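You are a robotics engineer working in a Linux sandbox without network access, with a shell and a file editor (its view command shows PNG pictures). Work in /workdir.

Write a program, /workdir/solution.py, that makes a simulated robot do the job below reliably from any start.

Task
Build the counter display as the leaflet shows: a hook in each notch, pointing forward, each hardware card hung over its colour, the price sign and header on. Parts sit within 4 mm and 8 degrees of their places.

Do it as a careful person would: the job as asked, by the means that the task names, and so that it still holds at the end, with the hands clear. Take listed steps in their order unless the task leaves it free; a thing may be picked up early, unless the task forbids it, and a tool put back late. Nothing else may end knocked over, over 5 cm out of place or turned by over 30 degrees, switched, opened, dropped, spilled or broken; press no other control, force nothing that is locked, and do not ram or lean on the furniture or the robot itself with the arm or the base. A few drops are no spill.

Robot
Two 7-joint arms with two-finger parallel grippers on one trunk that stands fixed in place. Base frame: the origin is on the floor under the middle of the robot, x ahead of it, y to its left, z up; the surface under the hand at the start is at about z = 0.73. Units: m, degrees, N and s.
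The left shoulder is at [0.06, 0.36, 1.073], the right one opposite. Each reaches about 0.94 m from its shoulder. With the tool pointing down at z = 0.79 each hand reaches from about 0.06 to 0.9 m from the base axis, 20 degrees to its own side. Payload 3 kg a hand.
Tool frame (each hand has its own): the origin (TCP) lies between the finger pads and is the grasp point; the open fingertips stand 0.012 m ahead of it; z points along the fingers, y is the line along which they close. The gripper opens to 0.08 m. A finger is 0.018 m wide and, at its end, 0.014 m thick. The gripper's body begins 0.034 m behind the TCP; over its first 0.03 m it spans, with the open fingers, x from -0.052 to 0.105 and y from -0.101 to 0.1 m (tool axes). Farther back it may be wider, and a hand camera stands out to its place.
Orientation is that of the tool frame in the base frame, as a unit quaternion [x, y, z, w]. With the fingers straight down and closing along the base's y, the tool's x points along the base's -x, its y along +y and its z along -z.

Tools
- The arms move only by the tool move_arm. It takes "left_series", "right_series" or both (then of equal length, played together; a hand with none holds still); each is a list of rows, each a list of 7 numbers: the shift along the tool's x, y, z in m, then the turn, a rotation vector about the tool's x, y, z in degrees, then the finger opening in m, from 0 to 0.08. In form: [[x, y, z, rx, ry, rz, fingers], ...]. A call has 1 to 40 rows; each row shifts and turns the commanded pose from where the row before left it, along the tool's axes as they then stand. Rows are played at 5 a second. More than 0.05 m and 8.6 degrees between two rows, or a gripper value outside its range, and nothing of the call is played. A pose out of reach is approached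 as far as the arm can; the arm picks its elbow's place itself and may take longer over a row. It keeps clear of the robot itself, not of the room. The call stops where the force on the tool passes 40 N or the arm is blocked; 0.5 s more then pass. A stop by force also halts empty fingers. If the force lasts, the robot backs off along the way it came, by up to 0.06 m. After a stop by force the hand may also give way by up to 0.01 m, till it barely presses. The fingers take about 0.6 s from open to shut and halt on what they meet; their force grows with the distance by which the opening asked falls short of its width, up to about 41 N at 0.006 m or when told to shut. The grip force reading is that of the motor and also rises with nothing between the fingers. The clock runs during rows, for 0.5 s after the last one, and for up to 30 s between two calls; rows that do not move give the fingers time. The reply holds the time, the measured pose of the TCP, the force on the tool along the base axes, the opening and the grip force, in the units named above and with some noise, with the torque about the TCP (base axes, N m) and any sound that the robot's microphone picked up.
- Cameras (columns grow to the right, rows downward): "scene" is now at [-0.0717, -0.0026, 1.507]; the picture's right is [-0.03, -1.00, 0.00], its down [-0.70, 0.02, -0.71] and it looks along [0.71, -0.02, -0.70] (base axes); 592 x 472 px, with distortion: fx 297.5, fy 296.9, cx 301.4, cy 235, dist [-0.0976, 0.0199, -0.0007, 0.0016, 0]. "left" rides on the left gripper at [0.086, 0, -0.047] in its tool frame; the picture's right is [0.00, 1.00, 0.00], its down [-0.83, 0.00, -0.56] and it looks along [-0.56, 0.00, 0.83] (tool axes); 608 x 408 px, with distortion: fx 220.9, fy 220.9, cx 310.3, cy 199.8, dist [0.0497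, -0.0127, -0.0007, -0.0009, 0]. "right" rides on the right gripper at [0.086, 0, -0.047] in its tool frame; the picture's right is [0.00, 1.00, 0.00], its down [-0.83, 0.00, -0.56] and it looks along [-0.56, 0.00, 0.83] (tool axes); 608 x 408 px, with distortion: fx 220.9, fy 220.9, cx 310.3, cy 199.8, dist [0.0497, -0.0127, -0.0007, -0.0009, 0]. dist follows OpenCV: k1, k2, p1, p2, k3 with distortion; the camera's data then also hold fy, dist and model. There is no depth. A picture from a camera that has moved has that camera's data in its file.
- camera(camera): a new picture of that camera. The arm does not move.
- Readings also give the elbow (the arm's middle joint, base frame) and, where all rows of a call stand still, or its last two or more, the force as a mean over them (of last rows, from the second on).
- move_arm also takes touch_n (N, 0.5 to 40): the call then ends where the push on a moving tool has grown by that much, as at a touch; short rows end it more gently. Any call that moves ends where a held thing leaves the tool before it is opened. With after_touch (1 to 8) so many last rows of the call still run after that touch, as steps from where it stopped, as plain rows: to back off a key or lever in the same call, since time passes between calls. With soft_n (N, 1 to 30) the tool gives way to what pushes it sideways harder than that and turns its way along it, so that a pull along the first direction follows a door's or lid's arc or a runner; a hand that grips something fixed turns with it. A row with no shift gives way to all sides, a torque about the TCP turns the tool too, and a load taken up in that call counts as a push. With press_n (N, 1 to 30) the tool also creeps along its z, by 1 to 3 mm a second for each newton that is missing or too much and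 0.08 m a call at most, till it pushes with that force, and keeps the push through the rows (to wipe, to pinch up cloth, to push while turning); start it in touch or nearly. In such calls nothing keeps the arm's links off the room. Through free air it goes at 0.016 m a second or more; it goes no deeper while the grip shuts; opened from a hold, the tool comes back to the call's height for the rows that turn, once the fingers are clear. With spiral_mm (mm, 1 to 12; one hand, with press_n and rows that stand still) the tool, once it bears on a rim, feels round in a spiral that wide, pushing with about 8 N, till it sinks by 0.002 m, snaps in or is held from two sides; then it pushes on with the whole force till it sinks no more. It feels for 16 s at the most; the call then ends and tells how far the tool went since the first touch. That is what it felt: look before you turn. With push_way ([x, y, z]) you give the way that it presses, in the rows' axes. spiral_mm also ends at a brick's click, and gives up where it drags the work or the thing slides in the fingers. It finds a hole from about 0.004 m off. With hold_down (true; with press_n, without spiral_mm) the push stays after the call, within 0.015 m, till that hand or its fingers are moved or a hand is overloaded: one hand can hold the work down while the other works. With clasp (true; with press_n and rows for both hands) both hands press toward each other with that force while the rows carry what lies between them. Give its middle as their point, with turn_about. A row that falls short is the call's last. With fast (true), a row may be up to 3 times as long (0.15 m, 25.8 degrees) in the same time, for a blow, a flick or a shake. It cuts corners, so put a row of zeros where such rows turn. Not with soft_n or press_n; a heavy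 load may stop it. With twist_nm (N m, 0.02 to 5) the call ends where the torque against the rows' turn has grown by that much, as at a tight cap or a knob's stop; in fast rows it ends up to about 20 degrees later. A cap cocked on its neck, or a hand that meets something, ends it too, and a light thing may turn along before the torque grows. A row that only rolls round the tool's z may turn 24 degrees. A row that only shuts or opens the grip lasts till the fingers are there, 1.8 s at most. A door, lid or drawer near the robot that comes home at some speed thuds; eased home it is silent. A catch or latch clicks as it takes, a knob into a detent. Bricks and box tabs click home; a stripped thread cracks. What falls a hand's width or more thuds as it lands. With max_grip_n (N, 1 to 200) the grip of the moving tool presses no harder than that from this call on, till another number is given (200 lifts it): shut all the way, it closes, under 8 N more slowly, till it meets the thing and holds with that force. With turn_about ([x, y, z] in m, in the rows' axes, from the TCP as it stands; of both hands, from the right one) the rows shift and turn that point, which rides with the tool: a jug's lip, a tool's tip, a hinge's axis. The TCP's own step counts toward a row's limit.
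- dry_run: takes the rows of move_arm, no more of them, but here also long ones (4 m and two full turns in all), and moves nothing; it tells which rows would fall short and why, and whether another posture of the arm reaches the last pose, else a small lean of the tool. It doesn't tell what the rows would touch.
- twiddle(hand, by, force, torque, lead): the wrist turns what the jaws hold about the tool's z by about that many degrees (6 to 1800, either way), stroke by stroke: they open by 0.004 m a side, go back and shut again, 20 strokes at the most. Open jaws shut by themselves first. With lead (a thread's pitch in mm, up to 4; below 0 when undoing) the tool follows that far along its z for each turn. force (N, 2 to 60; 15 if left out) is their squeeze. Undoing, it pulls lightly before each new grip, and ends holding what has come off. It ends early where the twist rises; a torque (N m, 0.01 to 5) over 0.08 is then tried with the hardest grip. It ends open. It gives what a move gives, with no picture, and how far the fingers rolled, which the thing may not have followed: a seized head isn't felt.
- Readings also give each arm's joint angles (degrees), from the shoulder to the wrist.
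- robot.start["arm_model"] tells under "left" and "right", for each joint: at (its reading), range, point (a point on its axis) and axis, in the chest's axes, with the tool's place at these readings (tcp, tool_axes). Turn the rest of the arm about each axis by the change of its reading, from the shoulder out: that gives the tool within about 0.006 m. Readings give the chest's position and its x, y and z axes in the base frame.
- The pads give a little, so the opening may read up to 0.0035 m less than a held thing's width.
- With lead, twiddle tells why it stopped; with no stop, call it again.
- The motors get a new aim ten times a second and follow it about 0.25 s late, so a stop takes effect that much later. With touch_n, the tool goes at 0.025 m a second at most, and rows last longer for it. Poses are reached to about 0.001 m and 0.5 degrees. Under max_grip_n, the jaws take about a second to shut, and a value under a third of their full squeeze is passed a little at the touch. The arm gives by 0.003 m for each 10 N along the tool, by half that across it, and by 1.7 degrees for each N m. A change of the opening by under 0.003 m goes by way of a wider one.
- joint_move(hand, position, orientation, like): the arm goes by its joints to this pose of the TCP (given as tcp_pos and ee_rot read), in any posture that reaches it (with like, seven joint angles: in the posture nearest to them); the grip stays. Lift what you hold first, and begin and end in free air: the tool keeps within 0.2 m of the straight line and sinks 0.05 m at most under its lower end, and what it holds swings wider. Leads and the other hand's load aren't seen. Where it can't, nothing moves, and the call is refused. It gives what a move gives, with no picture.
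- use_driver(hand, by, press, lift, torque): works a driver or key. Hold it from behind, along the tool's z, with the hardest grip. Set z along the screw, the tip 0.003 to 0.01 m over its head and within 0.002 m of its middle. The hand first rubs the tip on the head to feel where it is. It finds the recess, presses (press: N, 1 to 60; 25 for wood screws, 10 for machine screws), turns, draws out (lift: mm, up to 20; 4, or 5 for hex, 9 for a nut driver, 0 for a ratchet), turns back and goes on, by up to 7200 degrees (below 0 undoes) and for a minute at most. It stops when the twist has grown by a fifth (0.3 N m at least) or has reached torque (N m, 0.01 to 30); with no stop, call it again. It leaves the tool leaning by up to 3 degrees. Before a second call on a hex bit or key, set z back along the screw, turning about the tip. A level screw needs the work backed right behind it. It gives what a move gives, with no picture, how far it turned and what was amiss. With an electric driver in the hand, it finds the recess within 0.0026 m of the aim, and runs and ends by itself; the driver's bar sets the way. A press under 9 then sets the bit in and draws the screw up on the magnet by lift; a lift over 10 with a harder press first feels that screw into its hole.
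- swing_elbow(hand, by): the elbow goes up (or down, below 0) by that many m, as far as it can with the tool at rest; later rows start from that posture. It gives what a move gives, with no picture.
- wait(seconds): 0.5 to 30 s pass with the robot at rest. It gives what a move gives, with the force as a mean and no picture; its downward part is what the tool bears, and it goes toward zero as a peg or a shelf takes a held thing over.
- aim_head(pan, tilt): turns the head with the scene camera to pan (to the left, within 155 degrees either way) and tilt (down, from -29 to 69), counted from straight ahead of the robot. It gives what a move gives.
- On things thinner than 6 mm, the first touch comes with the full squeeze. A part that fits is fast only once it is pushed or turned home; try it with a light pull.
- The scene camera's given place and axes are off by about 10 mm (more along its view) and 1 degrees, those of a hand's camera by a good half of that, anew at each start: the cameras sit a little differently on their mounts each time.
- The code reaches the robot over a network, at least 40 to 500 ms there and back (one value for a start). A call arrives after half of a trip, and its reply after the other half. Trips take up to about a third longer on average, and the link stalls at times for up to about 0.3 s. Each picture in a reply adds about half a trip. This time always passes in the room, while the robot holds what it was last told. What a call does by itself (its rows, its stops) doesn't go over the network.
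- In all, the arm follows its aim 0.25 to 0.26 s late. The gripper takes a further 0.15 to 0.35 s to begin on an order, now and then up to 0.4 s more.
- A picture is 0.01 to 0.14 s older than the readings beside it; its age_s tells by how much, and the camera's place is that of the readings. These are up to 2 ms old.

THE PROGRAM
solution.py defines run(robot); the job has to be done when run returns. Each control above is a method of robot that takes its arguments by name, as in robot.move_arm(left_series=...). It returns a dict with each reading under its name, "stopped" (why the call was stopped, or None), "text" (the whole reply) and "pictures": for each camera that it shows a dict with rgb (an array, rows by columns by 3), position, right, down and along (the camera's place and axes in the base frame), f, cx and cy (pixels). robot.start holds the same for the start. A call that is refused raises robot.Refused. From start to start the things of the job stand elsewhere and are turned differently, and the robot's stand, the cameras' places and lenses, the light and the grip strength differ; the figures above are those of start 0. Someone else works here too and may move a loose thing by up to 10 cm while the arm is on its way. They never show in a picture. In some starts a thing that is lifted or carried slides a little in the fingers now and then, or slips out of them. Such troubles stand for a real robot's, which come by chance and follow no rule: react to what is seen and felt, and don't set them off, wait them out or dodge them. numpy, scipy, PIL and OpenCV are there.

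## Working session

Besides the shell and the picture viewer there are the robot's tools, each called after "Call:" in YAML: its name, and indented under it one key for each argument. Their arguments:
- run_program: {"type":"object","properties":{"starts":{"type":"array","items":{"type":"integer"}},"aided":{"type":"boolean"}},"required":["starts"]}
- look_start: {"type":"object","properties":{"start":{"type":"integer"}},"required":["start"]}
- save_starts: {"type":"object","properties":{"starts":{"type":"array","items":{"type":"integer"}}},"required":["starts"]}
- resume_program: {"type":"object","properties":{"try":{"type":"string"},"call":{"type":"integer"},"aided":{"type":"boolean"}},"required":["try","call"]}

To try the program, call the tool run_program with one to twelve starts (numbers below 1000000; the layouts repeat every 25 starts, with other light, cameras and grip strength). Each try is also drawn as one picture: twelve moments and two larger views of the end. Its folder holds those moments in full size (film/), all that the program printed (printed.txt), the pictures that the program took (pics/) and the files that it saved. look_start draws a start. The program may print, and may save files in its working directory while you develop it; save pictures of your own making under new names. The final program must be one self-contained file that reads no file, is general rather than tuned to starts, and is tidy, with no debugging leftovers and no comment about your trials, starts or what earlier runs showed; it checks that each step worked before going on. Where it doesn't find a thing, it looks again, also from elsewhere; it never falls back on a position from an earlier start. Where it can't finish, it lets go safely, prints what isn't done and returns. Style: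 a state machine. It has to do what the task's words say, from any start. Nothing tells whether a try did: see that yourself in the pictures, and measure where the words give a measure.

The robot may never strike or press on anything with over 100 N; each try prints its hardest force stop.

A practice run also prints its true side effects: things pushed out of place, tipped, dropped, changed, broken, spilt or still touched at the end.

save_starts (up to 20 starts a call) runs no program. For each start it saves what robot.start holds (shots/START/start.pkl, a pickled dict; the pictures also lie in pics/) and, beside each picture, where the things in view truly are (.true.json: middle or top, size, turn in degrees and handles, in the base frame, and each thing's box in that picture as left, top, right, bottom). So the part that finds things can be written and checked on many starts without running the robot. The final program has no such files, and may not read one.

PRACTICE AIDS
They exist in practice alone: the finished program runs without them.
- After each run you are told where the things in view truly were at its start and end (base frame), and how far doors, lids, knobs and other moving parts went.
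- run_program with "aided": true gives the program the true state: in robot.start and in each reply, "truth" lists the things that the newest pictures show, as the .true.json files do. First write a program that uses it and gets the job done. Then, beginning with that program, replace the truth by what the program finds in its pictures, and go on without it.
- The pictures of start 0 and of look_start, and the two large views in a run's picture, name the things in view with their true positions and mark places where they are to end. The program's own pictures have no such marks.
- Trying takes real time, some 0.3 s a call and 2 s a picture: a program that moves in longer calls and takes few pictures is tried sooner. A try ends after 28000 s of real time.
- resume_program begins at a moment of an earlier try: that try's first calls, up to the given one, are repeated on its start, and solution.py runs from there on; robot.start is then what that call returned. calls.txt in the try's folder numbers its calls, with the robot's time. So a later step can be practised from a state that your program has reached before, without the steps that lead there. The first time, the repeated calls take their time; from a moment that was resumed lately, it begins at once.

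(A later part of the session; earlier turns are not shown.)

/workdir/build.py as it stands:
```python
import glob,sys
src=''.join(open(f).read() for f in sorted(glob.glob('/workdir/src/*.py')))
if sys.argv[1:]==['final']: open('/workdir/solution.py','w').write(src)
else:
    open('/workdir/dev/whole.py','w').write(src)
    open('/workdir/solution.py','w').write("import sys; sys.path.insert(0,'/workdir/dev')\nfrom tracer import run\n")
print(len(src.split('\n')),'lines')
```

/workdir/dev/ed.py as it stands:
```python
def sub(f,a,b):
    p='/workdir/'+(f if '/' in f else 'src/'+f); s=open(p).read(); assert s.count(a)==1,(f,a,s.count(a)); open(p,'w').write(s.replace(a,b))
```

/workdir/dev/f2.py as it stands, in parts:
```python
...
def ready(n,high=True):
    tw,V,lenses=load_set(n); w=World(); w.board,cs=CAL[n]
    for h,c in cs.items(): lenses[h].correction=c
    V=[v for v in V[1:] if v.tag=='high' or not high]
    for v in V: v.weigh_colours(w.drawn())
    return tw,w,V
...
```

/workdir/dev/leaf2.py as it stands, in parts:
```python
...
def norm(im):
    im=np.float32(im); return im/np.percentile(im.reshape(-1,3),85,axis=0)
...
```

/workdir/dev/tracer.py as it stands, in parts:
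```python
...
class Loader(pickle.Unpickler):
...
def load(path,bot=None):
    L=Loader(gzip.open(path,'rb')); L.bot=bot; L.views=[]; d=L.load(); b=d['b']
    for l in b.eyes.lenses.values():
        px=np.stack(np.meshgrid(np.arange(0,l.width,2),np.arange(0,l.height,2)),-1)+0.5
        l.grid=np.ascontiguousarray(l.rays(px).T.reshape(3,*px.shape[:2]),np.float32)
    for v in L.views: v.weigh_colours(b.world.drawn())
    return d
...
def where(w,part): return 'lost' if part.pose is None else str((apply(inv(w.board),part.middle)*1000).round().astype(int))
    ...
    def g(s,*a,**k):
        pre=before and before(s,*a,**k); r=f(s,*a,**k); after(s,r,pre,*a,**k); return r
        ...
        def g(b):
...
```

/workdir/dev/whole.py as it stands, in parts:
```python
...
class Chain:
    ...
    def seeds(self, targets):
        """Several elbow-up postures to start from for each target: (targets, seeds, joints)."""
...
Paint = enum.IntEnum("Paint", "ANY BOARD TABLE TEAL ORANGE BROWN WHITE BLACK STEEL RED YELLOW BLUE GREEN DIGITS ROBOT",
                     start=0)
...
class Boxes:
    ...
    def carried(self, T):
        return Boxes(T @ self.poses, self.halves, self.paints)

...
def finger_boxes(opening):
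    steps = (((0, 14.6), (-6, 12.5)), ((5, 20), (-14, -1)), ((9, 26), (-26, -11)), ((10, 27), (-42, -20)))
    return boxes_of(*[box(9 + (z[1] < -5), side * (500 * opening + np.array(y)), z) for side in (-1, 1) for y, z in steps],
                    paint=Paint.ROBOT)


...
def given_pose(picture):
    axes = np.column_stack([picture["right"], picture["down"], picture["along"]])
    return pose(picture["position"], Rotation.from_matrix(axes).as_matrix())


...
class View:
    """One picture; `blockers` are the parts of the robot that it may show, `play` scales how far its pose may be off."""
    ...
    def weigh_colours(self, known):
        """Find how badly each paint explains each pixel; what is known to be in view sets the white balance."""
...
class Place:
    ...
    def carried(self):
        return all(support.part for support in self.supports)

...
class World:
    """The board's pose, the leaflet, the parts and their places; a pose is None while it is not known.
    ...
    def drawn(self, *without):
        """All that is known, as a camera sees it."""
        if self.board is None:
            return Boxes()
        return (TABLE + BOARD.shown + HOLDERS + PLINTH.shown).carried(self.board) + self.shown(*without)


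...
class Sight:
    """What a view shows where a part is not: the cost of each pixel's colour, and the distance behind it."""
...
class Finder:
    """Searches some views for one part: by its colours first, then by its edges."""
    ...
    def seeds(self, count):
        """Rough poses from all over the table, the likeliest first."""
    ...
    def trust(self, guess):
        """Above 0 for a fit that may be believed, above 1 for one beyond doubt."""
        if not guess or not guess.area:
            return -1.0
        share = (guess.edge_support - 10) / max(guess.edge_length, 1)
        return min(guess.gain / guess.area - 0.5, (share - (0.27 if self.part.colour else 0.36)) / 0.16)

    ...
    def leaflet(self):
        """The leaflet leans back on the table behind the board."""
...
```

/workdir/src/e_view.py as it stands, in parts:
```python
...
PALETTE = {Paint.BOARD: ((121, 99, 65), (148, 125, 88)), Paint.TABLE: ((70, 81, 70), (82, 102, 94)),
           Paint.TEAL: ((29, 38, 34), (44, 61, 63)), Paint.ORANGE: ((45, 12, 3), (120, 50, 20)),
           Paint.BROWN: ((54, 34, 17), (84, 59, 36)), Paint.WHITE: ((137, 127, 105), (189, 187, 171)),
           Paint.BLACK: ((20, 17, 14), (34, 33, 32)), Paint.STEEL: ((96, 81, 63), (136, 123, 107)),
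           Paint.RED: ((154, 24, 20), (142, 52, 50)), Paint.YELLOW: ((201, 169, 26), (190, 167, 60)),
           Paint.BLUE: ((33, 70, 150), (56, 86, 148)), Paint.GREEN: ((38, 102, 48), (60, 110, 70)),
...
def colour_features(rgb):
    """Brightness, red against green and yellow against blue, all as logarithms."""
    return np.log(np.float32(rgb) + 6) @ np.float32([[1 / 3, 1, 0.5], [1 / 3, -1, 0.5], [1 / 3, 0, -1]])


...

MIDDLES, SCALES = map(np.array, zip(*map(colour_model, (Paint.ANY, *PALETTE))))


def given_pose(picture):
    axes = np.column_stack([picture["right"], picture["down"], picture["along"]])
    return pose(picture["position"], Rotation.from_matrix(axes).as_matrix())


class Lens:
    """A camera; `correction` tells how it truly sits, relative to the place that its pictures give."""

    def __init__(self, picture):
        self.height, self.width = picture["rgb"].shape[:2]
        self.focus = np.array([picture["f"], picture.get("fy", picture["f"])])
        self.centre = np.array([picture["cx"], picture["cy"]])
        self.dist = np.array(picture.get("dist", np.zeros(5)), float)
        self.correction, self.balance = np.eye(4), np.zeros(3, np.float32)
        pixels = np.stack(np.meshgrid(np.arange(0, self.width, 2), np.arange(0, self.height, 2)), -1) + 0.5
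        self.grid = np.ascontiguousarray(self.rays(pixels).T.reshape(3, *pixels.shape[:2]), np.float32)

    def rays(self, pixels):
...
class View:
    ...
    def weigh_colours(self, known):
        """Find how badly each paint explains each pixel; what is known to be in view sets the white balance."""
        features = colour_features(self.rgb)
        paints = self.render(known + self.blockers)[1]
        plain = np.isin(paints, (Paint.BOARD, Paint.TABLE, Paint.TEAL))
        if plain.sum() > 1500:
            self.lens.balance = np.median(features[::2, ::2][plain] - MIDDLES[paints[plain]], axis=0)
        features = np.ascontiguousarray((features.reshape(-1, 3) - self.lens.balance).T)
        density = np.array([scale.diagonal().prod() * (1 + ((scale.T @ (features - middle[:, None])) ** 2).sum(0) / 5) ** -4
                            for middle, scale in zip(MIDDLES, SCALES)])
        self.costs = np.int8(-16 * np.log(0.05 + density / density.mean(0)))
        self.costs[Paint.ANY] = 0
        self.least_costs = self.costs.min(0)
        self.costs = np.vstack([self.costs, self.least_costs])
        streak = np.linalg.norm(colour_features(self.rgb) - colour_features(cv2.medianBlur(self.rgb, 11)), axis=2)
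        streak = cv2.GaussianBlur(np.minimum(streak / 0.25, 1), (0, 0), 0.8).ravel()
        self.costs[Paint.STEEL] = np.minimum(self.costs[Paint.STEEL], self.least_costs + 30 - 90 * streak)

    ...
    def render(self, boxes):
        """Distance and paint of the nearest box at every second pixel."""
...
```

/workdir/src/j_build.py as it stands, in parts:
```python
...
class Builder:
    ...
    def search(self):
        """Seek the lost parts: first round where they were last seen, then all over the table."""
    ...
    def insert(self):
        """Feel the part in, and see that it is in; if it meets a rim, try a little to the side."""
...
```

View /workdir/v/a.png

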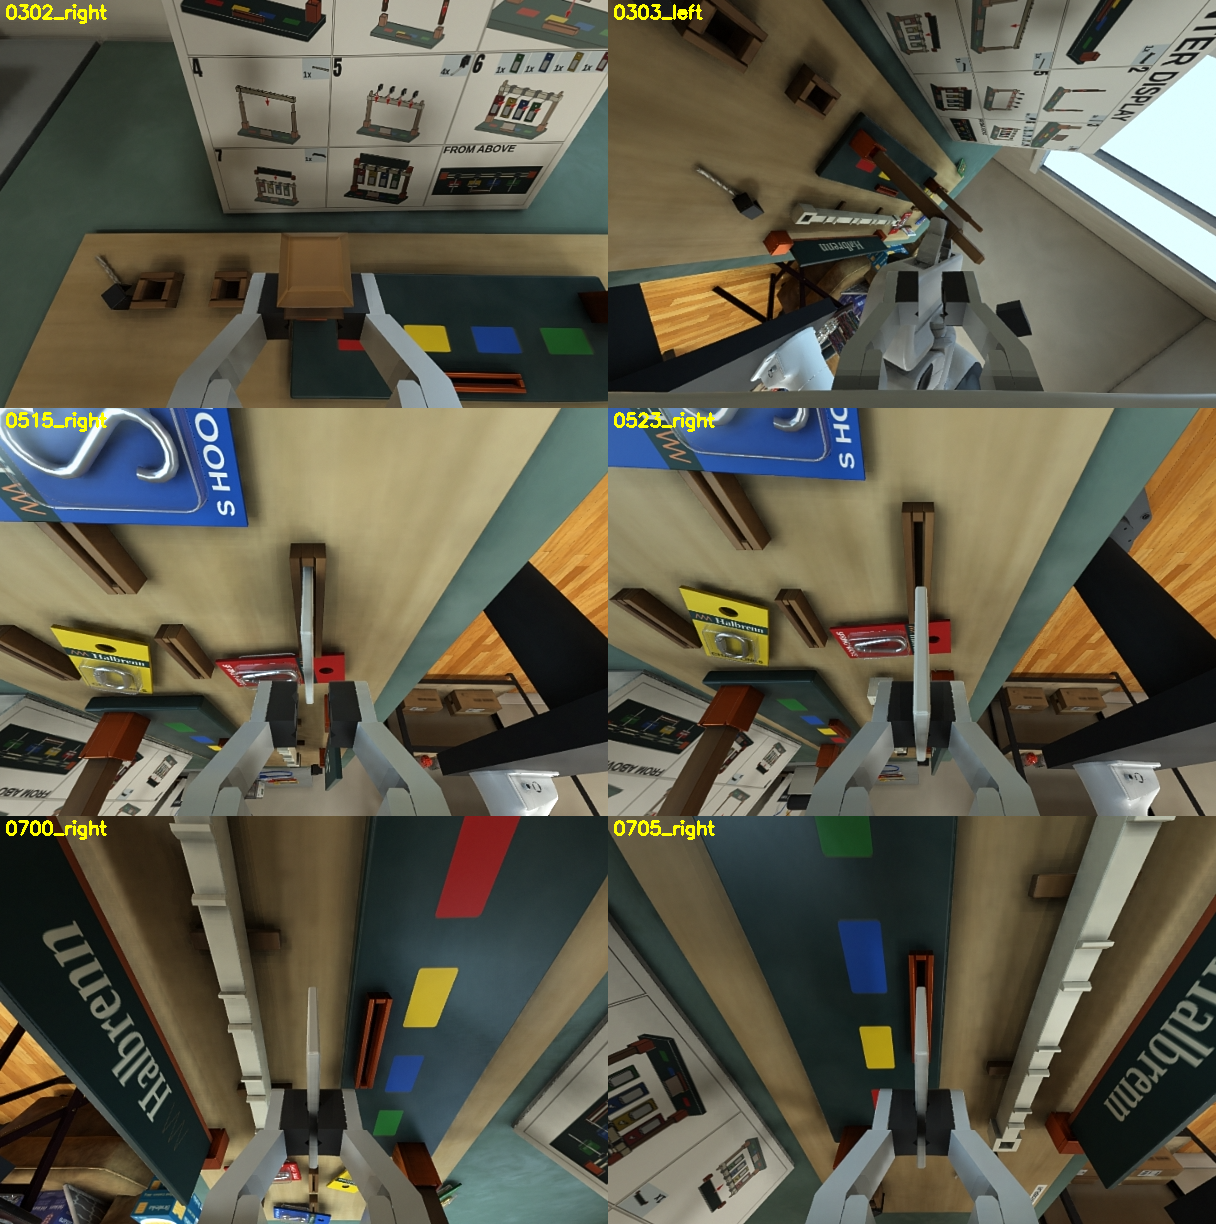

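```bash
cd /workdir; for d in runs/0*; do n=$(ls $d | grep -c "_hand_"); [ $n -gt 0 ] && echo -n "$d:$n "; done; echo; cat dev/t_st3.py; cat dev/f4.py; ls dev; cat src/c_shape.py | sed -n 95,180p
```

```text
runs/011_start10:63 runs/011_start19:53 runs/012_start32:100 runs/012_start43:117 runs/012_start52:102 runs/012_start54:95 runs/012_start55:94 runs/012_start66:98 runs/012_start73:97 runs/015_start50:87 runs/015_start51:73 runs/015_start53:22 runs/015_start56:111 runs/015_start68:17 runs/015_start80:108 
import sys; sys.path.insert(0,'/workdir/dev')
from tracer import *
def fresh(w):
    for p,q in zip(w.places,leaflet_places()): p.home,p.way,p.force=q.home,q.way,q.force
if __name__=='__main__':
  for f in sys.argv[1:]:
    d=load(f); b=d['b']; w=b.world; S=b.strategy; fresh(w)
    print(f); print('; '.join(p.name+where(w,p) for p in w.parts if p.kind is CARD))
    for part in [p for p in w.loose() if p.kind is CARD and p.middle[2]>0.8]:
        P=S.planner(part); site=site_of(w,part); print(part.name,'pinned',P.pinned(P.things),'way',(site.way*1000).round().tolist())
        g=CARD.grips
        for arm in b.rig.arms:
            e=np.isfinite(arm.chain.ease(site.paths(g.poses)).min(1)); r=g.gaps(site.pose,P.things,0.005)
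            sc=P.rate(arm,g,site); print(arm.side,e.sum(),(e&(r>GRAZE)).sum(),'best room %.1f'%(1000*r[e].max()),np.isfinite(sc).sum())
        print('src',[(a.side,len(g)) for a,g,sc in P.sources(False)])
from f2 import *
def find_leaflet(w,V):
    g=Finder(w,w.leaflet,V).leaflet(); w.leaflet.pose=g.pose; return g
def err(tw,p):
    c=[q for q in tw.parts if q.name==p.name and q.pose is not None]
    if not c: return 'no truth',999
    q=min(c,key=lambda q:np.linalg.norm(q.middle-p.middle))
    d=(p.middle-q.middle)*1000; a=min(gap(q.pose@t,p.pose)[1] for t in p.kind.twins)*(abs(p.pose[2,:3]).max()>0.99)
    if p.kind is CARD: a=min(a,180-a)
    if p.kind is HOOK and abs(q.pose[2,1])>0.9: a=0; d=d*0.2
    return '%s %.0fdeg'%(d.round(1),a),np.linalg.norm(d)+a/3
VERB=os.environ.get('VERB')
if __name__=='__main__':
  for n in ([int(a) for a in sys.argv[1:]] or NUMS):
    tw,w,V=ready(n); t0=time.time(); g=find_leaflet(w,V); print(n,'leaflet %.2f'%(g.edge_support/g.edge_length)); ims=[]
    for p in w.parts:
        t=time.time(); F=Finder(w,p,V); seeds=F.seeds(10); t1=time.time(); g=F.search(seeds)
        if g is None: print('  ',p.name,'none',len(seeds)); continue
        p.pose=g.pose; e,bad=err(tw,p)
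        if bad>4 or VERB: print('   %-12s gain/area %.2f area %5.0f edge %.2f doubt %.2f up %s %s %.1f+%.1fs'%(p.name,g.gain/g.area,g.area,g.edge_support/max(g.edge_length,1),1000*g.doubt(p.shape.corners),p.pose[2,:3].round(2),e,t1-t,time.time()-t1),'<<<' if bad>4 else '',flush=True)
        for s,_ in F.best_sights(p.pose,2): ims.append(overlay2(s.view,[(p.shape,p.pose)],3 if p.kind in(HOOK,CARD,PRICE) else 1,(260,260)))
    mont(ims,7,'/workdir/v/f%d.png'%n); pickle.dump((w.board,w.leaflet.pose,[p.pose for p in w.parts]),open('/workdir/dev/lay%d.pkl'%(n%25),'wb'))
__pycache__
ba.py
c1.py
c2.py
c3.py
c4.py
cal.pkl
col.pkl
common.py
cv.py
data.py
dr1.py
ed.py
ev.py
exp1.py
exp2.py
explib.py
f1.py
f2.py
f3.py
f4.py
f5.py
f6.py
f7.py
fake.py
h1.py
he005.pkl
jm.pkl
jm1.py
k1.py
k2.py
k3.py
kin0.py
lay0.pkl
lay1.pkl
lay10.pkl
lay11.pkl
lay13.pkl
lay16.pkl
lay19.pkl
lay2.pkl
lay21.pkl
lay23.pkl
lay3.pkl
lay4.pkl
lay5.pkl
lay6.pkl
lay8.pkl
leaf.py
leaf2.py
m0.py
m1.py
m2.pkl
m2.py
m3.py
mock.py
mont.py
o1.py
o2.py
opts.json
p1.py
p2.py
p3.py
pads.pkl
s1.py
s2.py
sm.sh
sn.py
t_d2.py
t_dbg.py
t_far.py
t_far2.py
t_far3.py
t_far4.py
t_far5.py
t_far6.py
t_ik.py
t_kit.py
t_plan.py
t_route.py
t_route2.py
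t_st.py
t_st2.py
t_st3.py
t_why.py
tracer.py
tt.py
viz.py
whole.py
    def distances(self, points):
        """Signed distance of each point from each box."""
        d = np.abs(self.local(points)) - self.halves
        out = np.maximum(d, 0)
        deepest = np.maximum(np.maximum(d[..., 0], d[..., 1]), d[..., 2])
        return np.sqrt(np.einsum("pbi,pbi->pb", out, out)) + np.minimum(deepest, 0)

    def distance(self, points):
        if not len(self) or not len(points):
            return np.ones(len(points))
        return np.concatenate([self.distances(some).min(1) for some in np.array_split(points, 1 + len(points) * len(self) // 100000)])

    def hide(self, points, eye):
        """Which points lie behind a box as seen from the eye."""
        if not len(self) or not len(points):
            return np.zeros(len(points), bool)
        start = self.local(points)
        way = self.local(eye[None]) - start
        way[np.abs(way) < 1e-9] = 1e-9
        a, b = (-self.halves - start) / way, (self.halves - start) / way
        enter, leave = np.minimum(a, b).max(2), np.maximum(a, b).min(2)
        return ((enter < leave) & (leave > 0) & (enter < 1)).any(1)


def boxes_of(*boxes, paint=Paint.ANY):
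    return Boxes([pose(middle) for middle, _ in boxes], [half for _, half in boxes], paint)


def painted(groups):
    return sum((boxes_of(*boxes, paint=paint) for paint, boxes in groups.items()), Boxes())


class Shape:
    """A rigid thing made of painted boxes, steel rods and clear boxes, with prints and lines on it.

    It holds points on its edges (with their tangents) and on its skin (with their normals and paints)."""

    def __init__(self, bodies, prints=(), lines=(), rods=(), clear=(), spacing=0.003):
        self.opaque, prints = painted(bodies), painted(dict(prints))
        rods = [(np.array(a) / 1000, np.array(b) / 1000, r / 1000) for a, b, r in rods]
        bars = Boxes([frame((a + b) / 2, b - a, Y) for a, b, _ in rods],
                     [(r, r, np.linalg.norm(b - a) / 2) for a, b, r in rods], Paint.STEEL)
        self.solid = self.opaque + bars + boxes_of(*clear)
        self.shown = self.opaque + bars + prints
        edges = [self.box_edges(T[:3, 3], half, spacing) for T, half in zip(self.opaque.poses, self.opaque.halves)]
        edges = np.concatenate(edges)
        edges = [edges[np.unique(np.round(edges / 1e-4), axis=0, return_index=True)[1]]]
        rims = [(a, b, side * r) for a, b, r in rods for side in (-1, 1)]
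        for a, b, r in [(np.array(a) / 1000, np.array(b) / 1000, 0) for a, b in lines] + rims:
            points = along(a, b, spacing)
            edges.append(np.c_[points, np.tile(unit(b - a), (len(points), 1)), np.full(len(points), r)])
        edges = np.concatenate(edges)
        self.points, self.tangents, self.radii = edges[:, :3], edges[:, 3:6], edges[:, 6]
        self.spacing = spacing
        self.skin, self.normals, self.paints, self.area = self.scatter(3000)
        corners = self.solid.corners().reshape(-1, 3)
        self.corners = corners[ConvexHull(corners).vertices]
        self.low, self.high = self.corners.min(0), self.corners.max(0)
        self.middle = (self.low + self.high) / 2

    def box_edges(self, middle, half, spacing):
        """Points on those edges of one box that are also edges of the whole."""
        found = []
        for k in range(3):
            t, u, v = np.roll(np.eye(3), -k, 0)
            for su, sv in itertools.product((-1, 1), repeat=2):
                corner = middle + half * (su * u + sv * v)
                points = along(corner - half * t, corner + half * t, spacing)
                filled = sum(self.opaque.distance(points + 5e-5 * (a * u + b * v)) < 1e-9
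                             for a, b in itertools.product((-1, 1), repeat=2))
                points = points[filled % 2 == 1]
                found.append(np.c_[points, np.tile(t, (len(points), 1)), np.zeros(len(points))])
        return np.concatenate(found)

    def scatter(self, count):
        """Points strewn over the outer faces, with their normals and paints, and the area that each stands for."""
        random = np.random.default_rng(0)
        halves = self.shown.halves
        areas = 8 * halves.prod(1, keepdims=True) / halves
        which, axis = np.divmod(random.choice(areas.size, count, p=areas.ravel() / areas.sum()), 3)
        normals = np.eye(3)[axis] * random.choice((-1, 1), (count, 1))
        points = np.where(normals == 0, random.uniform(-1, 1, (count, 3)), normals) * halves[which]
        R, middles = self.shown.poses[which, :3, :3], self.shown.poses[which, :3, 3]
        points, normals = np.einsum("nij,nj->ni", R, points) + middles, np.einsum("nij,nj->ni", R, normals)
        outer = self.shown.distance(points + 5e-5 * normals) > 0
        return points[outer], normals[outer], self.shown.paints[which][outer], areas.sum() / count
```

```bash
cd /workdir; cat dev/f2.py | head -40; cat dev/data.py | head -40; ls runs/009_start28 | head; ls runs/015_start68/state0* | head -5
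```

```text
from data import *
U=np.array([1000]*3+[57.3]*3)
CAL=pickle.load(open('/workdir/dev/cal.pkl','rb'))
def ready(n,high=True):
    tw,V,lenses=load_set(n); w=World(); w.board,cs=CAL[n]
    for h,c in cs.items(): lenses[h].correction=c
    V=[v for v in V[1:] if v.tag=='high' or not high]
    for v in V: v.weigh_colours(w.drawn())
    return tw,w,V
def overlay2(view,items,scale=2,crop=None,col=(255,0,255)):
    im=cv2.resize(view.rgb[...,::-1],None,fx=scale,fy=scale,interpolation=cv2.INTER_CUBIC); im=(255*(im/255.)**0.75).astype(np.uint8); allp=[]
    for sh,T in items:
        k=view.seen_edges(sh,T,Boxes())
        if not len(k): continue
        uv=(view.project(view.edges(sh,T,k)[0])[0]+0.5)*scale-0.5; allp.append(uv)
        for u,v in uv: cv2.circle(im,(int(round(u*16)),int(round(v*16))),14,col,-1,cv2.LINE_AA,4)
    if crop:
        c=allp[0].mean(0) if allp else np.array(im.shape[1::-1])/2
        im=cv2.getRectSubPix(im,crop,(round(c[0])-0.5,round(c[1])-0.5))
    return im
if __name__=='__main__':
  ims=[]
  for n in NUMS:
    tw,w,V=ready(n); t=time.time()
    F=Finder(w,w.leaflet,V); T=w.board@shift(0.23,0.04,-0.01)@turn(Y,15)
    s=F.best_sights(T,6); T=F.climb(Guess(LEAFLET,T,spread_of((25,50,0.1),(0.1,4,8)),T),s,8)
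    g=Guess(LEAFLET,T,spread_of((5,5,3),(0.1,2,2)),T); adjust([g],[x.view for x,_ in s],F.others,(6,4,3,2,1.5))
    print(n,(untwist(inv(w.board)@T)*U).round(1),(untwist(inv(w.board)@g.pose)*U).round(1),'%.2f'%(g.edge_support/g.edge_length),'%.1fs'%(time.time()-t),flush=True)
    if len(ims)<9: ims+=[overlay2(V[k],[(LEAFLET,g.pose)],1) for k in (1,3,8)]
  mont(ims,3,'/workdir/v/a.png')
from fake import *
from viz import *
import os
SETS=sorted(glob.glob('/workdir/runs/00[89]_start*'),key=lambda p:int(p.split('start')[1]))
def run_of(n): return [p for p in glob.glob('/workdir/runs/*_start%d'%n) if os.path.exists(p+'/log.pkl')][0] if isinstance(n,int) else '/workdir/runs/'+n
def tool_of(l,h): return pose(l['r'][h+'_tcp_pos'],Rotation.from_quat(l['r'][h+'_ee_rot']).as_matrix())
def load_set(n):
    L=pickle.load(open(run_of(n)+'/log.pkl','rb')); lenses={}; V=[]
    for l in L:
        h=l['hand']
        if h not in lenses: lenses[h]=Lens(l['pic'])
        v=View(l['pic'],lenses[h],Boxes() if h=='scene' else finger_boxes(l['r'][h+'_grip_width']).carried(tool_of(l,h))); v.tag=l['tag']; v.hand=h; v.log=l; V.append(v)
    k=int(run_of(n).split('start')[1])%25
    w=World(); load_truth(w,truth(k)); return w,V,lenses
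NUMS=[int(p.split('start')[1]) for p in SETS]
calls.txt
film
film.png
log.pkl
pics
printed.txt
solution.py
runs/015_start68/state0000_survey.pk
runs/015_start68/state0069_choose.pk
runs/015_start68/state0069_search.pk
runs/015_start68/state0069_survey.pk
runs/015_start68/state0104_choose.pk
```

```bash
cd /workdir; cat > dev/sv.py <<'E'
"""survey regression: python sv.py [set ...]; sets are run dirs (tracer runs) or numbers (008/009 sets)"""
import sys,glob,json; sys.path.insert(0,'/workdir/dev')
from tracer import *
def truth(n):
    out={}
    for c in ['scene','left','right']:
        for t in json.load(open(f'/workdir/shots/{n%25}/pics/000_{c}.true.json'))['things']: out[t['name'],tuple(t['centre'])]=t
    return list(out.values())
def get(name):
    if name.isdigit():
        import f2
        tw,w0,V=f2.ready(int(name)); w=World(); w.board=w.plinth=w0.board; return int(name),w,V
    f=sorted(glob.glob('/workdir/runs/%s/state*_choose.pk'%name))[0]; b=load(f)['b']; w=World(); w.board=w.plinth=b.world.board
    tags=sorted(x for x in os.listdir('/workdir/runs/%s/img'%name) if 'scene' not in x)[:14]
    V=[v for v in b.eyes.views if '%04d_%s.png'%v.tag in tags]
    for v in V: v.weigh_colours(w.drawn())
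    return int(name.split('start')[1]),w,V
ALL=[str(int(p.split('start')[1])) for p in sorted(glob.glob('/workdir/runs/00[89]_start*'))]+[p.split('/')[-1] for p in sorted(glob.glob('/workdir/runs/0[1-9][0-9]_start*')) if glob.glob(p+'/state*_choose.pk') and os.path.exists(p+'/state0000_survey.pk')]
if __name__=='__main__':
    a=sys.argv[1:]; names=ALL[int(a[1])::int(a[2])] if a[:1]==['part'] else a or ALL
    for name in names:
        n,w,V=get(name); T=truth(n); t0=time.time(); w.leaflet.pose=Finder(w,w.leaflet,V).leaflet().pose; out=[]
        for p in w.parts:
            F=Finder(w,p,V); g=F.search(F.seeds(10))
            if g is None: out.append('<<%s NONE>>'%p.name); continue
            p.pose=g.pose; c=[np.array(t['centre']) for t in T if all(x in t['name'] for x in p.name.split())]
            e=min((np.linalg.norm(p.middle-x-(0,0,0.0015)) for x in c),default=0)*1000
            if e>4: out.append('<<%s err %.0f trust %.1f>>'%(p.name,e,F.trust(g)))
            elif F.trust(g)<1 or os.environ.get('V'): out.append('%s %.1f (%.1f,%.2f)'%(p.name,F.trust(g),g.gain/g.area,g.edge_support/g.edge_length))
        print(name,len(V),'%.0fs'%(time.time()-t0),'; '.join(out),flush=True)
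E
cd dev; (python sv.py part 0 2 > /tmp/sv0.txt 2>&1 &  python sv.py part 1 2 > /tmp/sv1.txt 2>&1; wait); sort /tmp/sv0.txt /tmp/sv1.txt
```

```text
011_start10 14 27s 
011_start19 10 36s <<post err 29 trust 0.1>>; hook 0.9 (3.3,0.53); hook 0.8 (3.4,0.50)
012_start32 14 28s 
012_start43 6 26s <<post NONE>>; <<post NONE>>; price sign 0.7 (1.2,0.61); <<yellow card err 19 trust 0.1>>
012_start52 14 26s 
012_start54 14 25s 
012_start55 14 27s 
012_start66 12 34s post 0.9 (3.1,0.51); hook 1.0 (4.0,0.53)
012_start73 14 27s 
015_start50 2 13s <<header err 4 trust 1.4>>; <<post NONE>>; <<post NONE>>; <<price sign err 7 trust 1.3>>; <<hook err 63 trust 0.1>>; <<hook err 57 trust 0.0>>; <<hook err 272 trust 0.1>>; <<hook err 7 trust 0.8>>
015_start51 9 33s <<crossbar NONE>>; <<price sign err 179 trust 0.4>>
015_start53 14 25s 
015_start56 14 24s 
015_start68 12 35s <<crossbar NONE>>; <<price sign NONE>>
015_start80 4 26s <<post NONE>>; <<post NONE>>; price sign 0.8 (1.3,0.76); <<hook NONE>>; <<hook NONE>>; <<hook NONE>>; <<hook NONE>>
25 14 31s header 0.5 (1.0,0.55)
26 14 27s 
27 14 27s 
28 14 27s hook 1.0 (1.5,0.65)
29 14 25s 
30 14 28s <<green card err 12 trust 0.1>>
31 14 27s 
33 14 26s 
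35 14 27s 
36 14 25s 
38 14 32s red card 0.8 (1.3,0.72)
41 14 26s hook 1.0 (3.7,0.53)
44 14 36s <<crossbar err 9 trust 0.2>>
46 14 25s 
48 14 24s 
```

```bash
cd /workdir; ls runs/015_start50/pics | head -20; ls runs/015_start50/pics | wc -l; cat runs/015_start50/pics/$(ls runs/015_start50/pics | grep left.json | sed -n 3p) | head -c 900
```

```text
000_left.json
000_left.png
000_right.json
000_right.png
000_scene.json
000_scene.png
005_scene.json
005_scene.png
007_left.json
007_left.png
010_left.json
010_left.png
013_left.json
013_left.png
017_left.json
017_left.png
019_left.json
019_left.png
022_left.json
022_left.png
524
{"position": [0.7015, 0.3043, 1.0408], "right": [0.9839, -0.004, 0.1784], "down": [-0.1101, -0.8006, 0.589], "along": [0.1405, -0.5991, -0.7882], "f": 220.9, "cx": 310.3, "cy": 199.8, "fy": 220.9, "dist": [0.0497, -0.0127, -0.0007, -0.0009, 0], "model": "radial", "age_s": 0.113}
```

```bash
cd /workdir/dev; python - <<'E'
from ed import sub
sub('dev/sv.py',"""    tags=sorted(x for x in os.listdir('/workdir/runs/%s/img'%name) if 'scene' not in x)[:14]
    V=[v for v in b.eyes.views if '%04d_%s.png'%v.tag in tags]
""","""    V=[]
    for f in sorted(x for x in glob.glob('/workdir/runs/%s/pics/*.json'%name) if 'scene' not in x and '/000_' not in x and 'true' not in x)[:14]:
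        p=json.load(open(f)); p['rgb']=cv2.imread(f[:-4]+'png')[...,::-1]; side=f[:-5].split('_')[-1]; arm=b.rig.arms[side=='right']
        V.append(View(p,b.eyes.lenses[side],finger_boxes(0.08).carried(given_pose(p)@inv(b.eyes.mounts[arm]))))
""")
E
cat > cv2v.py <<'E'
"""show gain maps: python cv2v.py SET PAINT k k k"""
from sv import *
n,w,V=get(sys.argv[1]); paint=Paint[sys.argv[2]]; rows=[]
for k in map(int,sys.argv[3:]):
    v=V[k]; s=Sight(v,w.drawn()); g=(s.costs-v.costs[paint]).reshape(408,608)/16
    im=np.dstack([np.clip(-g,0,4)*63,0*g,np.clip(g,0,4)*63]).astype(np.uint8); rows.append(np.hstack([v.rgb[...,::-1],im]))
cv2.imwrite('/workdir/v/a.png',np.vstack(rows))
E
python cv2v.py 015_start68 WHITE 7 9 12; (python sv.py 015_start68 015_start51 012_start43 > /tmp/sv0.txt 2>&1 &  python sv.py 015_start50 015_start80 011_start19 > /tmp/sv1.txt 2>&1; wait); sort /tmp/sv0.txt /tmp/sv1.txt
```

```text
011_start19 14 33s post 0.9 (3.7,0.52); hook 1.0 (3.4,0.52)
012_start43 14 39s price sign 0.7 (1.2,0.58); hook 1.0 (3.8,0.52); hook 0.8 (3.0,0.50)
015_start50 14 48s header 0.2 (0.7,0.51); post 0.5 (3.3,0.44); post 0.2 (3.7,0.40); hook 0.8 (3.5,0.50); hook 0.8 (3.0,0.49); hook 0.6 (2.8,0.47)
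015_start51 14 36s <<crossbar NONE>>; <<price sign err 178 trust 0.4>>
015_start68 14 33s <<crossbar NONE>>; <<price sign NONE>>
015_start80 14 42s post 0.9 (3.2,0.50); hook 0.8 (3.3,0.50); hook 1.0 (2.0,0.53); hook 0.6 (3.9,0.47)
```

View /workdir/v/a.png

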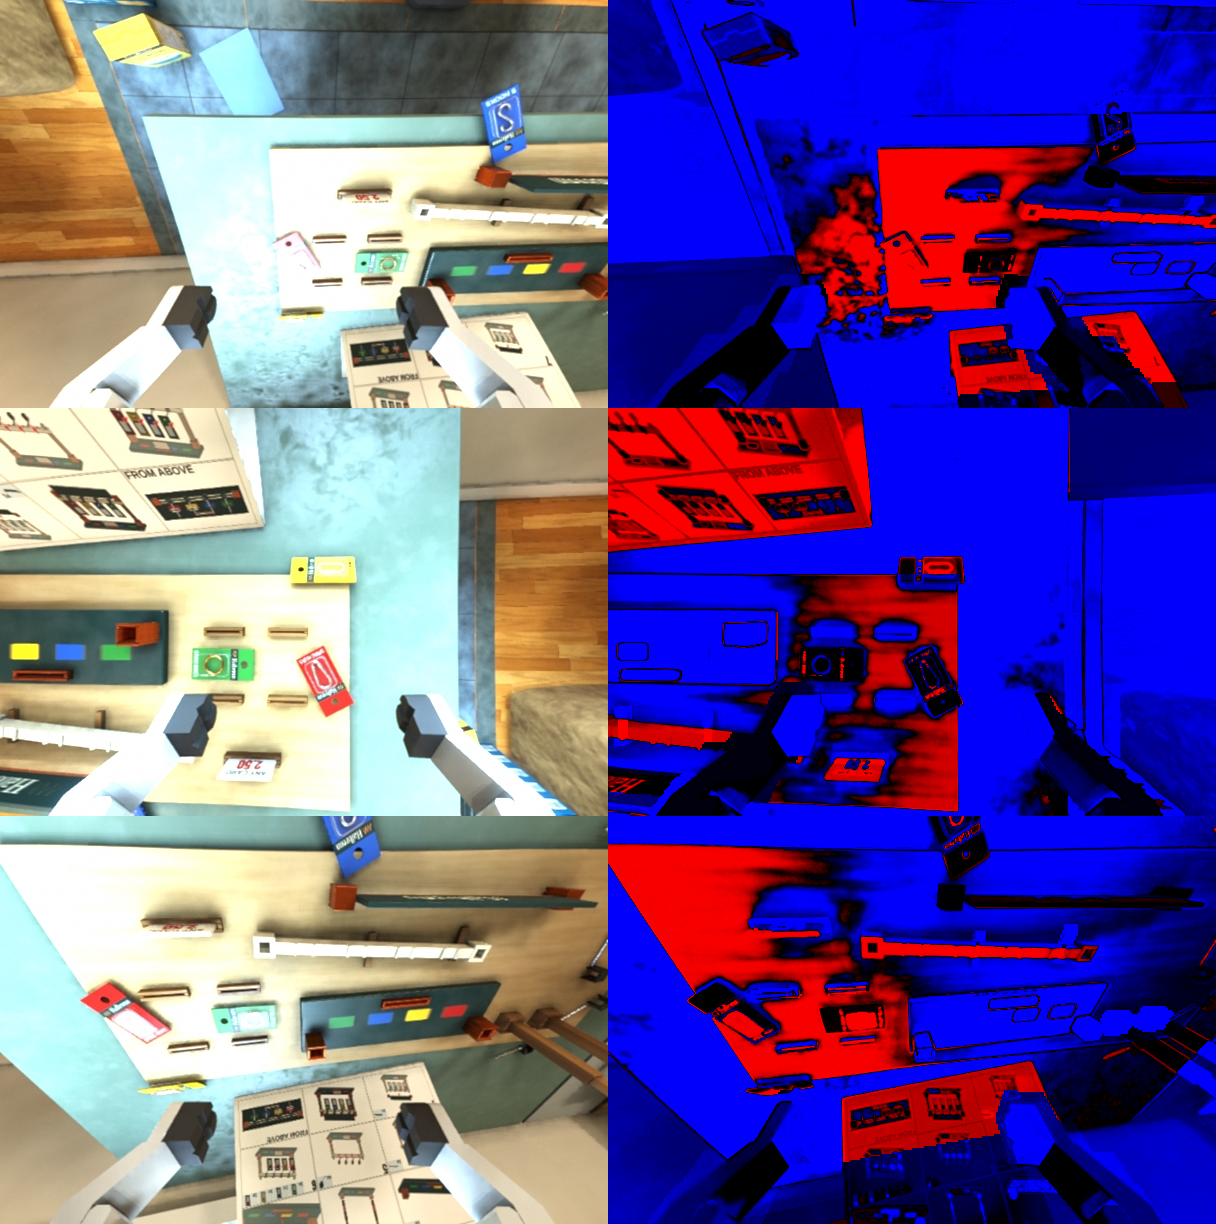

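```bash
cd /workdir/dev; cp -r ../src /tmp/src_bak10; python - <<'E'
from ed import sub
sub('e_view.py',"""        features = colour_features(self.rgb)
        paints = self.render(known + self.blockers)[1]
        plain = np.isin(paints, (Paint.BOARD, Paint.TABLE, Paint.TEAL))
        if plain.sum() > 1500:
            self.lens.balance = np.median(features[::2, ::2][plain] - MIDDLES[paints[plain]], axis=0)
        features = np.ascontiguousarray((features.reshape(-1, 3) - self.lens.balance).T)
        density = np.array([scale.diagonal().prod() * (1 + ((scale.T @ (features - middle[:, None])) ** 2).sum(0) / 5) ** -4
                            for middle, scale in zip(MIDDLES, SCALES)])
""","""        features = colour_features(self.rgb)
        depth, paints = self.render(known + self.blockers)
        plain = np.isin(paints, (Paint.BOARD, Paint.TABLE, Paint.TEAL))
        if plain.sum() > 1500:
            self.lens.balance = np.median(features[::2, ::2][plain] - MIDDLES[paints[plain]], axis=0)
        features -= self.lens.balance
        density = np.array([likeness(features, paint, MIDDLES[paint]) for paint in range(len(MIDDLES))])
        for paint in (Paint.BOARD, Paint.TABLE):
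            if (paints == paint).sum() > 1500:
                reach = 0.04 * self.lens.focus[0] / np.median(depth[paints == paint])
                density[paint] = np.maximum(density[paint], likeness(features, paint, glare(features, paint, paints == paint, reach)))
""")
sub('e_view.py',"""MIDDLES, SCALES = map(np.array, zip(*map(colour_model, (Paint.ANY, *PALETTE))))
""","""MIDDLES, SCALES = map(np.array, zip(*map(colour_model, (Paint.ANY, *PALETTE))))


def likeness(features, paint, middle):
    \"\"\"The density of a paint's colours, scattered round this middle, at each pixel.\"\"\"
    squares = np.square(SCALES[paint].T @ (features - middle).reshape(-1, 3).T).sum(0)
    return SCALES[paint].diagonal().prod() * (1 + squares / 5) ** -4


def glare(features, paint, mask, reach):
    \"\"\"The colour of a wide surface from place to place, where the light makes it brighter than its paint is as a rule.\"\"\"
    samples, mask = features[4::8, 4::8], np.float32(mask[2::4, 2::4, None])
    weights = mask
    for _ in range(4):
        blurred = cv2.GaussianBlur(np.dstack([weights * samples, weights]), (0, 0), reach / 8)
        field = (blurred[..., :3] + 0.01 * MIDDLES[paint]) / (blurred[..., 3:] + 0.01)
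        weights = mask / (1 + np.square((samples - field) @ SCALES[paint]).sum(2, keepdims=True)) ** 2
    field = np.where(field[..., :1] > MIDDLES[paint, 0], field, MIDDLES[paint])
    return cv2.resize(field, features.shape[1::-1])
""")
E
cd ..; python build.py; cd dev; python cv2v.py 015_start68 WHITE 7 9 12
```

```text
2660 lines
```

View /workdir/v/a.png

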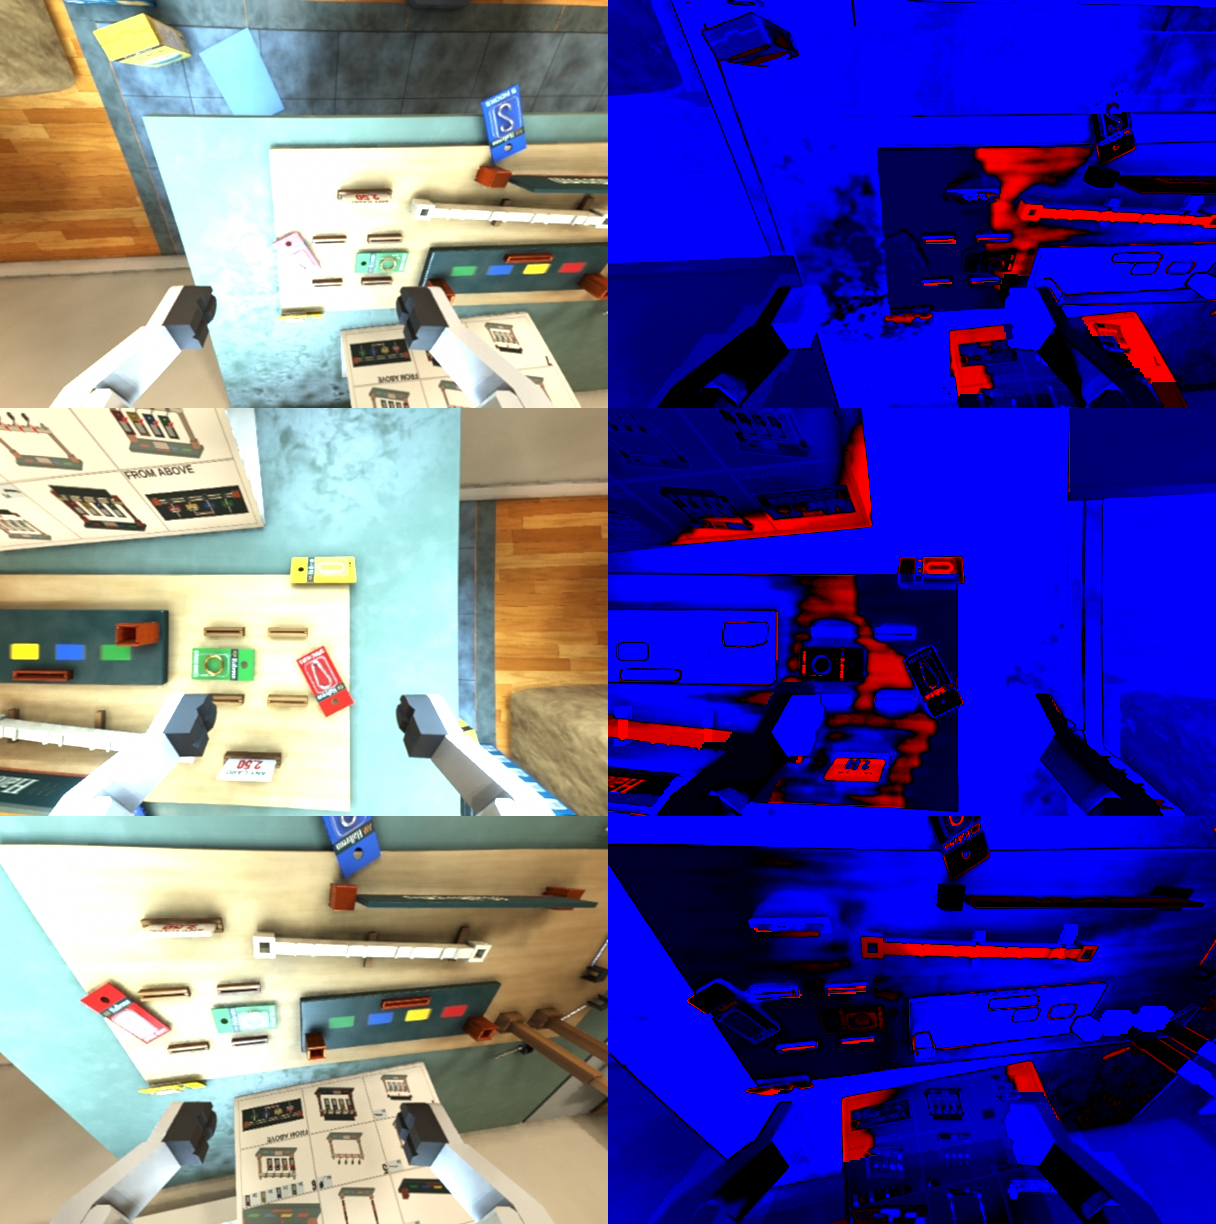

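```bash
cd /workdir/dev; python - <<'E'
from ed import sub
sub('e_view.py',"""        for paint in (Paint.BOARD, Paint.TABLE):
            if (paints == paint).sum() > 1500:
                reach = 0.04 * self.lens.focus[0] / np.median(depth[paints == paint])
                density[paint] = np.maximum(density[paint], likeness(features, paint, glare(features, paint, paints == paint, reach)))
""","""        board = paints == Paint.BOARD
        if board.sum() > 1500:
            shining = glare(features, board, 0.03 * self.lens.focus[0] / np.median(depth[board]))
            density[Paint.BOARD] = np.maximum(density[Paint.BOARD], likeness(features, Paint.BOARD, shining))
""")
sub('e_view.py','''def glare(features, paint, mask, reach):
    """The colour of a wide surface from place to place, where the light makes it brighter than its paint is as a rule."""
    samples, mask = features[4::8, 4::8], np.float32(mask[2::4, 2::4, None])
    weights = mask
    for _ in range(4):
        blurred = cv2.GaussianBlur(np.dstack([weights * samples, weights]), (0, 0), reach / 8)
        field = (blurred[..., :3] + 0.01 * MIDDLES[paint]) / (blurred[..., 3:] + 0.01)
        weights = mask / (1 + np.square((samples - field) @ SCALES[paint]).sum(2, keepdims=True)) ** 2
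    field = np.where(field[..., :1] > MIDDLES[paint, 0], field, MIDDLES[paint])
    return cv2.resize(field, features.shape[1::-1])
''','''def glare(features, board, reach):
    """The board's colour from place to place, evened out over `reach` pixels, where the light makes it shine."""
    usual, samples, board = MIDDLES[Paint.BOARD], features[4::8, 4::8], np.float32(board[2::4, 2::4, None])
    weights = board
    for _ in range(3):
        blurred = cv2.GaussianBlur(np.dstack([weights * samples, weights]), (0, 0), reach / 8)
        field = (blurred[..., :3] + 0.01 * usual) / (blurred[..., 3:] + 0.01)
        weights = board / (1 + np.square((samples - field) @ SCALES[Paint.BOARD] / 2).sum(2, keepdims=True)) ** 2
    return cv2.resize(np.where(field[..., :1] > usual[0], field, usual), features.shape[1::-1])
''')
E
cd ..; python build.py; cd dev; python cv2v.py 015_start68 WHITE 7 9 12; (V=1 python sv.py 015_start68 44 > /tmp/sv0.txt 2>&1 &  V=1 python sv.py 015_start51 015_start50 > /tmp/sv1.txt 2>&1; wait); sort /tmp/sv0.txt /tmp/sv1.txt
```

```text
2659 lines
015_start50 14 47s crossbar 1.7 (2.2,0.69); header 0.4 (0.9,0.46); post 0.5 (3.0,0.45); post 0.3 (3.7,0.41); price sign 1.5 (2.0,0.75); red card 2.7 (3.2,0.71); yellow card 2.3 (2.8,0.82); blue card 2.8 (3.8,0.73); green card 2.7 (3.2,0.75); hook 1.3 (3.1,0.57); hook 0.7 (2.9,0.48); hook 0.8 (3.5,0.50); hook 0.6 (2.8,0.47)
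015_start51 14 35s crossbar 0.9 (1.4,0.77); header 1.6 (2.1,0.69); post 1.6 (3.3,0.63); post 1.8 (3.7,0.66); <<price sign err 667 trust 1.3>>; red card 2.0 (2.5,0.78); yellow card 2.1 (2.6,0.77); blue card 2.5 (3.0,0.74); green card 2.3 (2.8,0.71); hook 1.8 (3.7,0.65); hook 1.8 (2.5,0.65); hook 1.9 (3.9,0.67); hook 1.0 (3.7,0.54)
015_start68 14 27s crossbar 1.9 (2.4,0.67); header 2.0 (3.3,0.69); post 1.2 (3.9,0.55); post 1.4 (3.7,0.59); price sign 0.2 (1.0,0.40); red card 1.5 (2.0,0.74); yellow card 2.0 (2.5,0.61); blue card 1.5 (2.0,0.75); green card 2.5 (3.0,0.71); hook 1.1 (3.6,0.55); hook 1.2 (3.6,0.56); hook 1.3 (3.3,0.57); hook 1.3 (2.3,0.58)
44 14 37s <<crossbar err 8 trust 0.3>>; header 2.2 (3.2,0.71); post 1.5 (3.3,0.61); post 1.4 (3.5,0.59); price sign 1.4 (1.9,0.74); red card 2.7 (3.2,0.77); yellow card 2.3 (2.8,0.84); blue card 2.0 (2.5,0.69); green card 2.6 (3.3,0.69); hook 1.5 (4.0,0.60); hook 1.6 (3.9,0.63); hook 1.3 (3.7,0.57); hook 1.3 (3.5,0.57)
```

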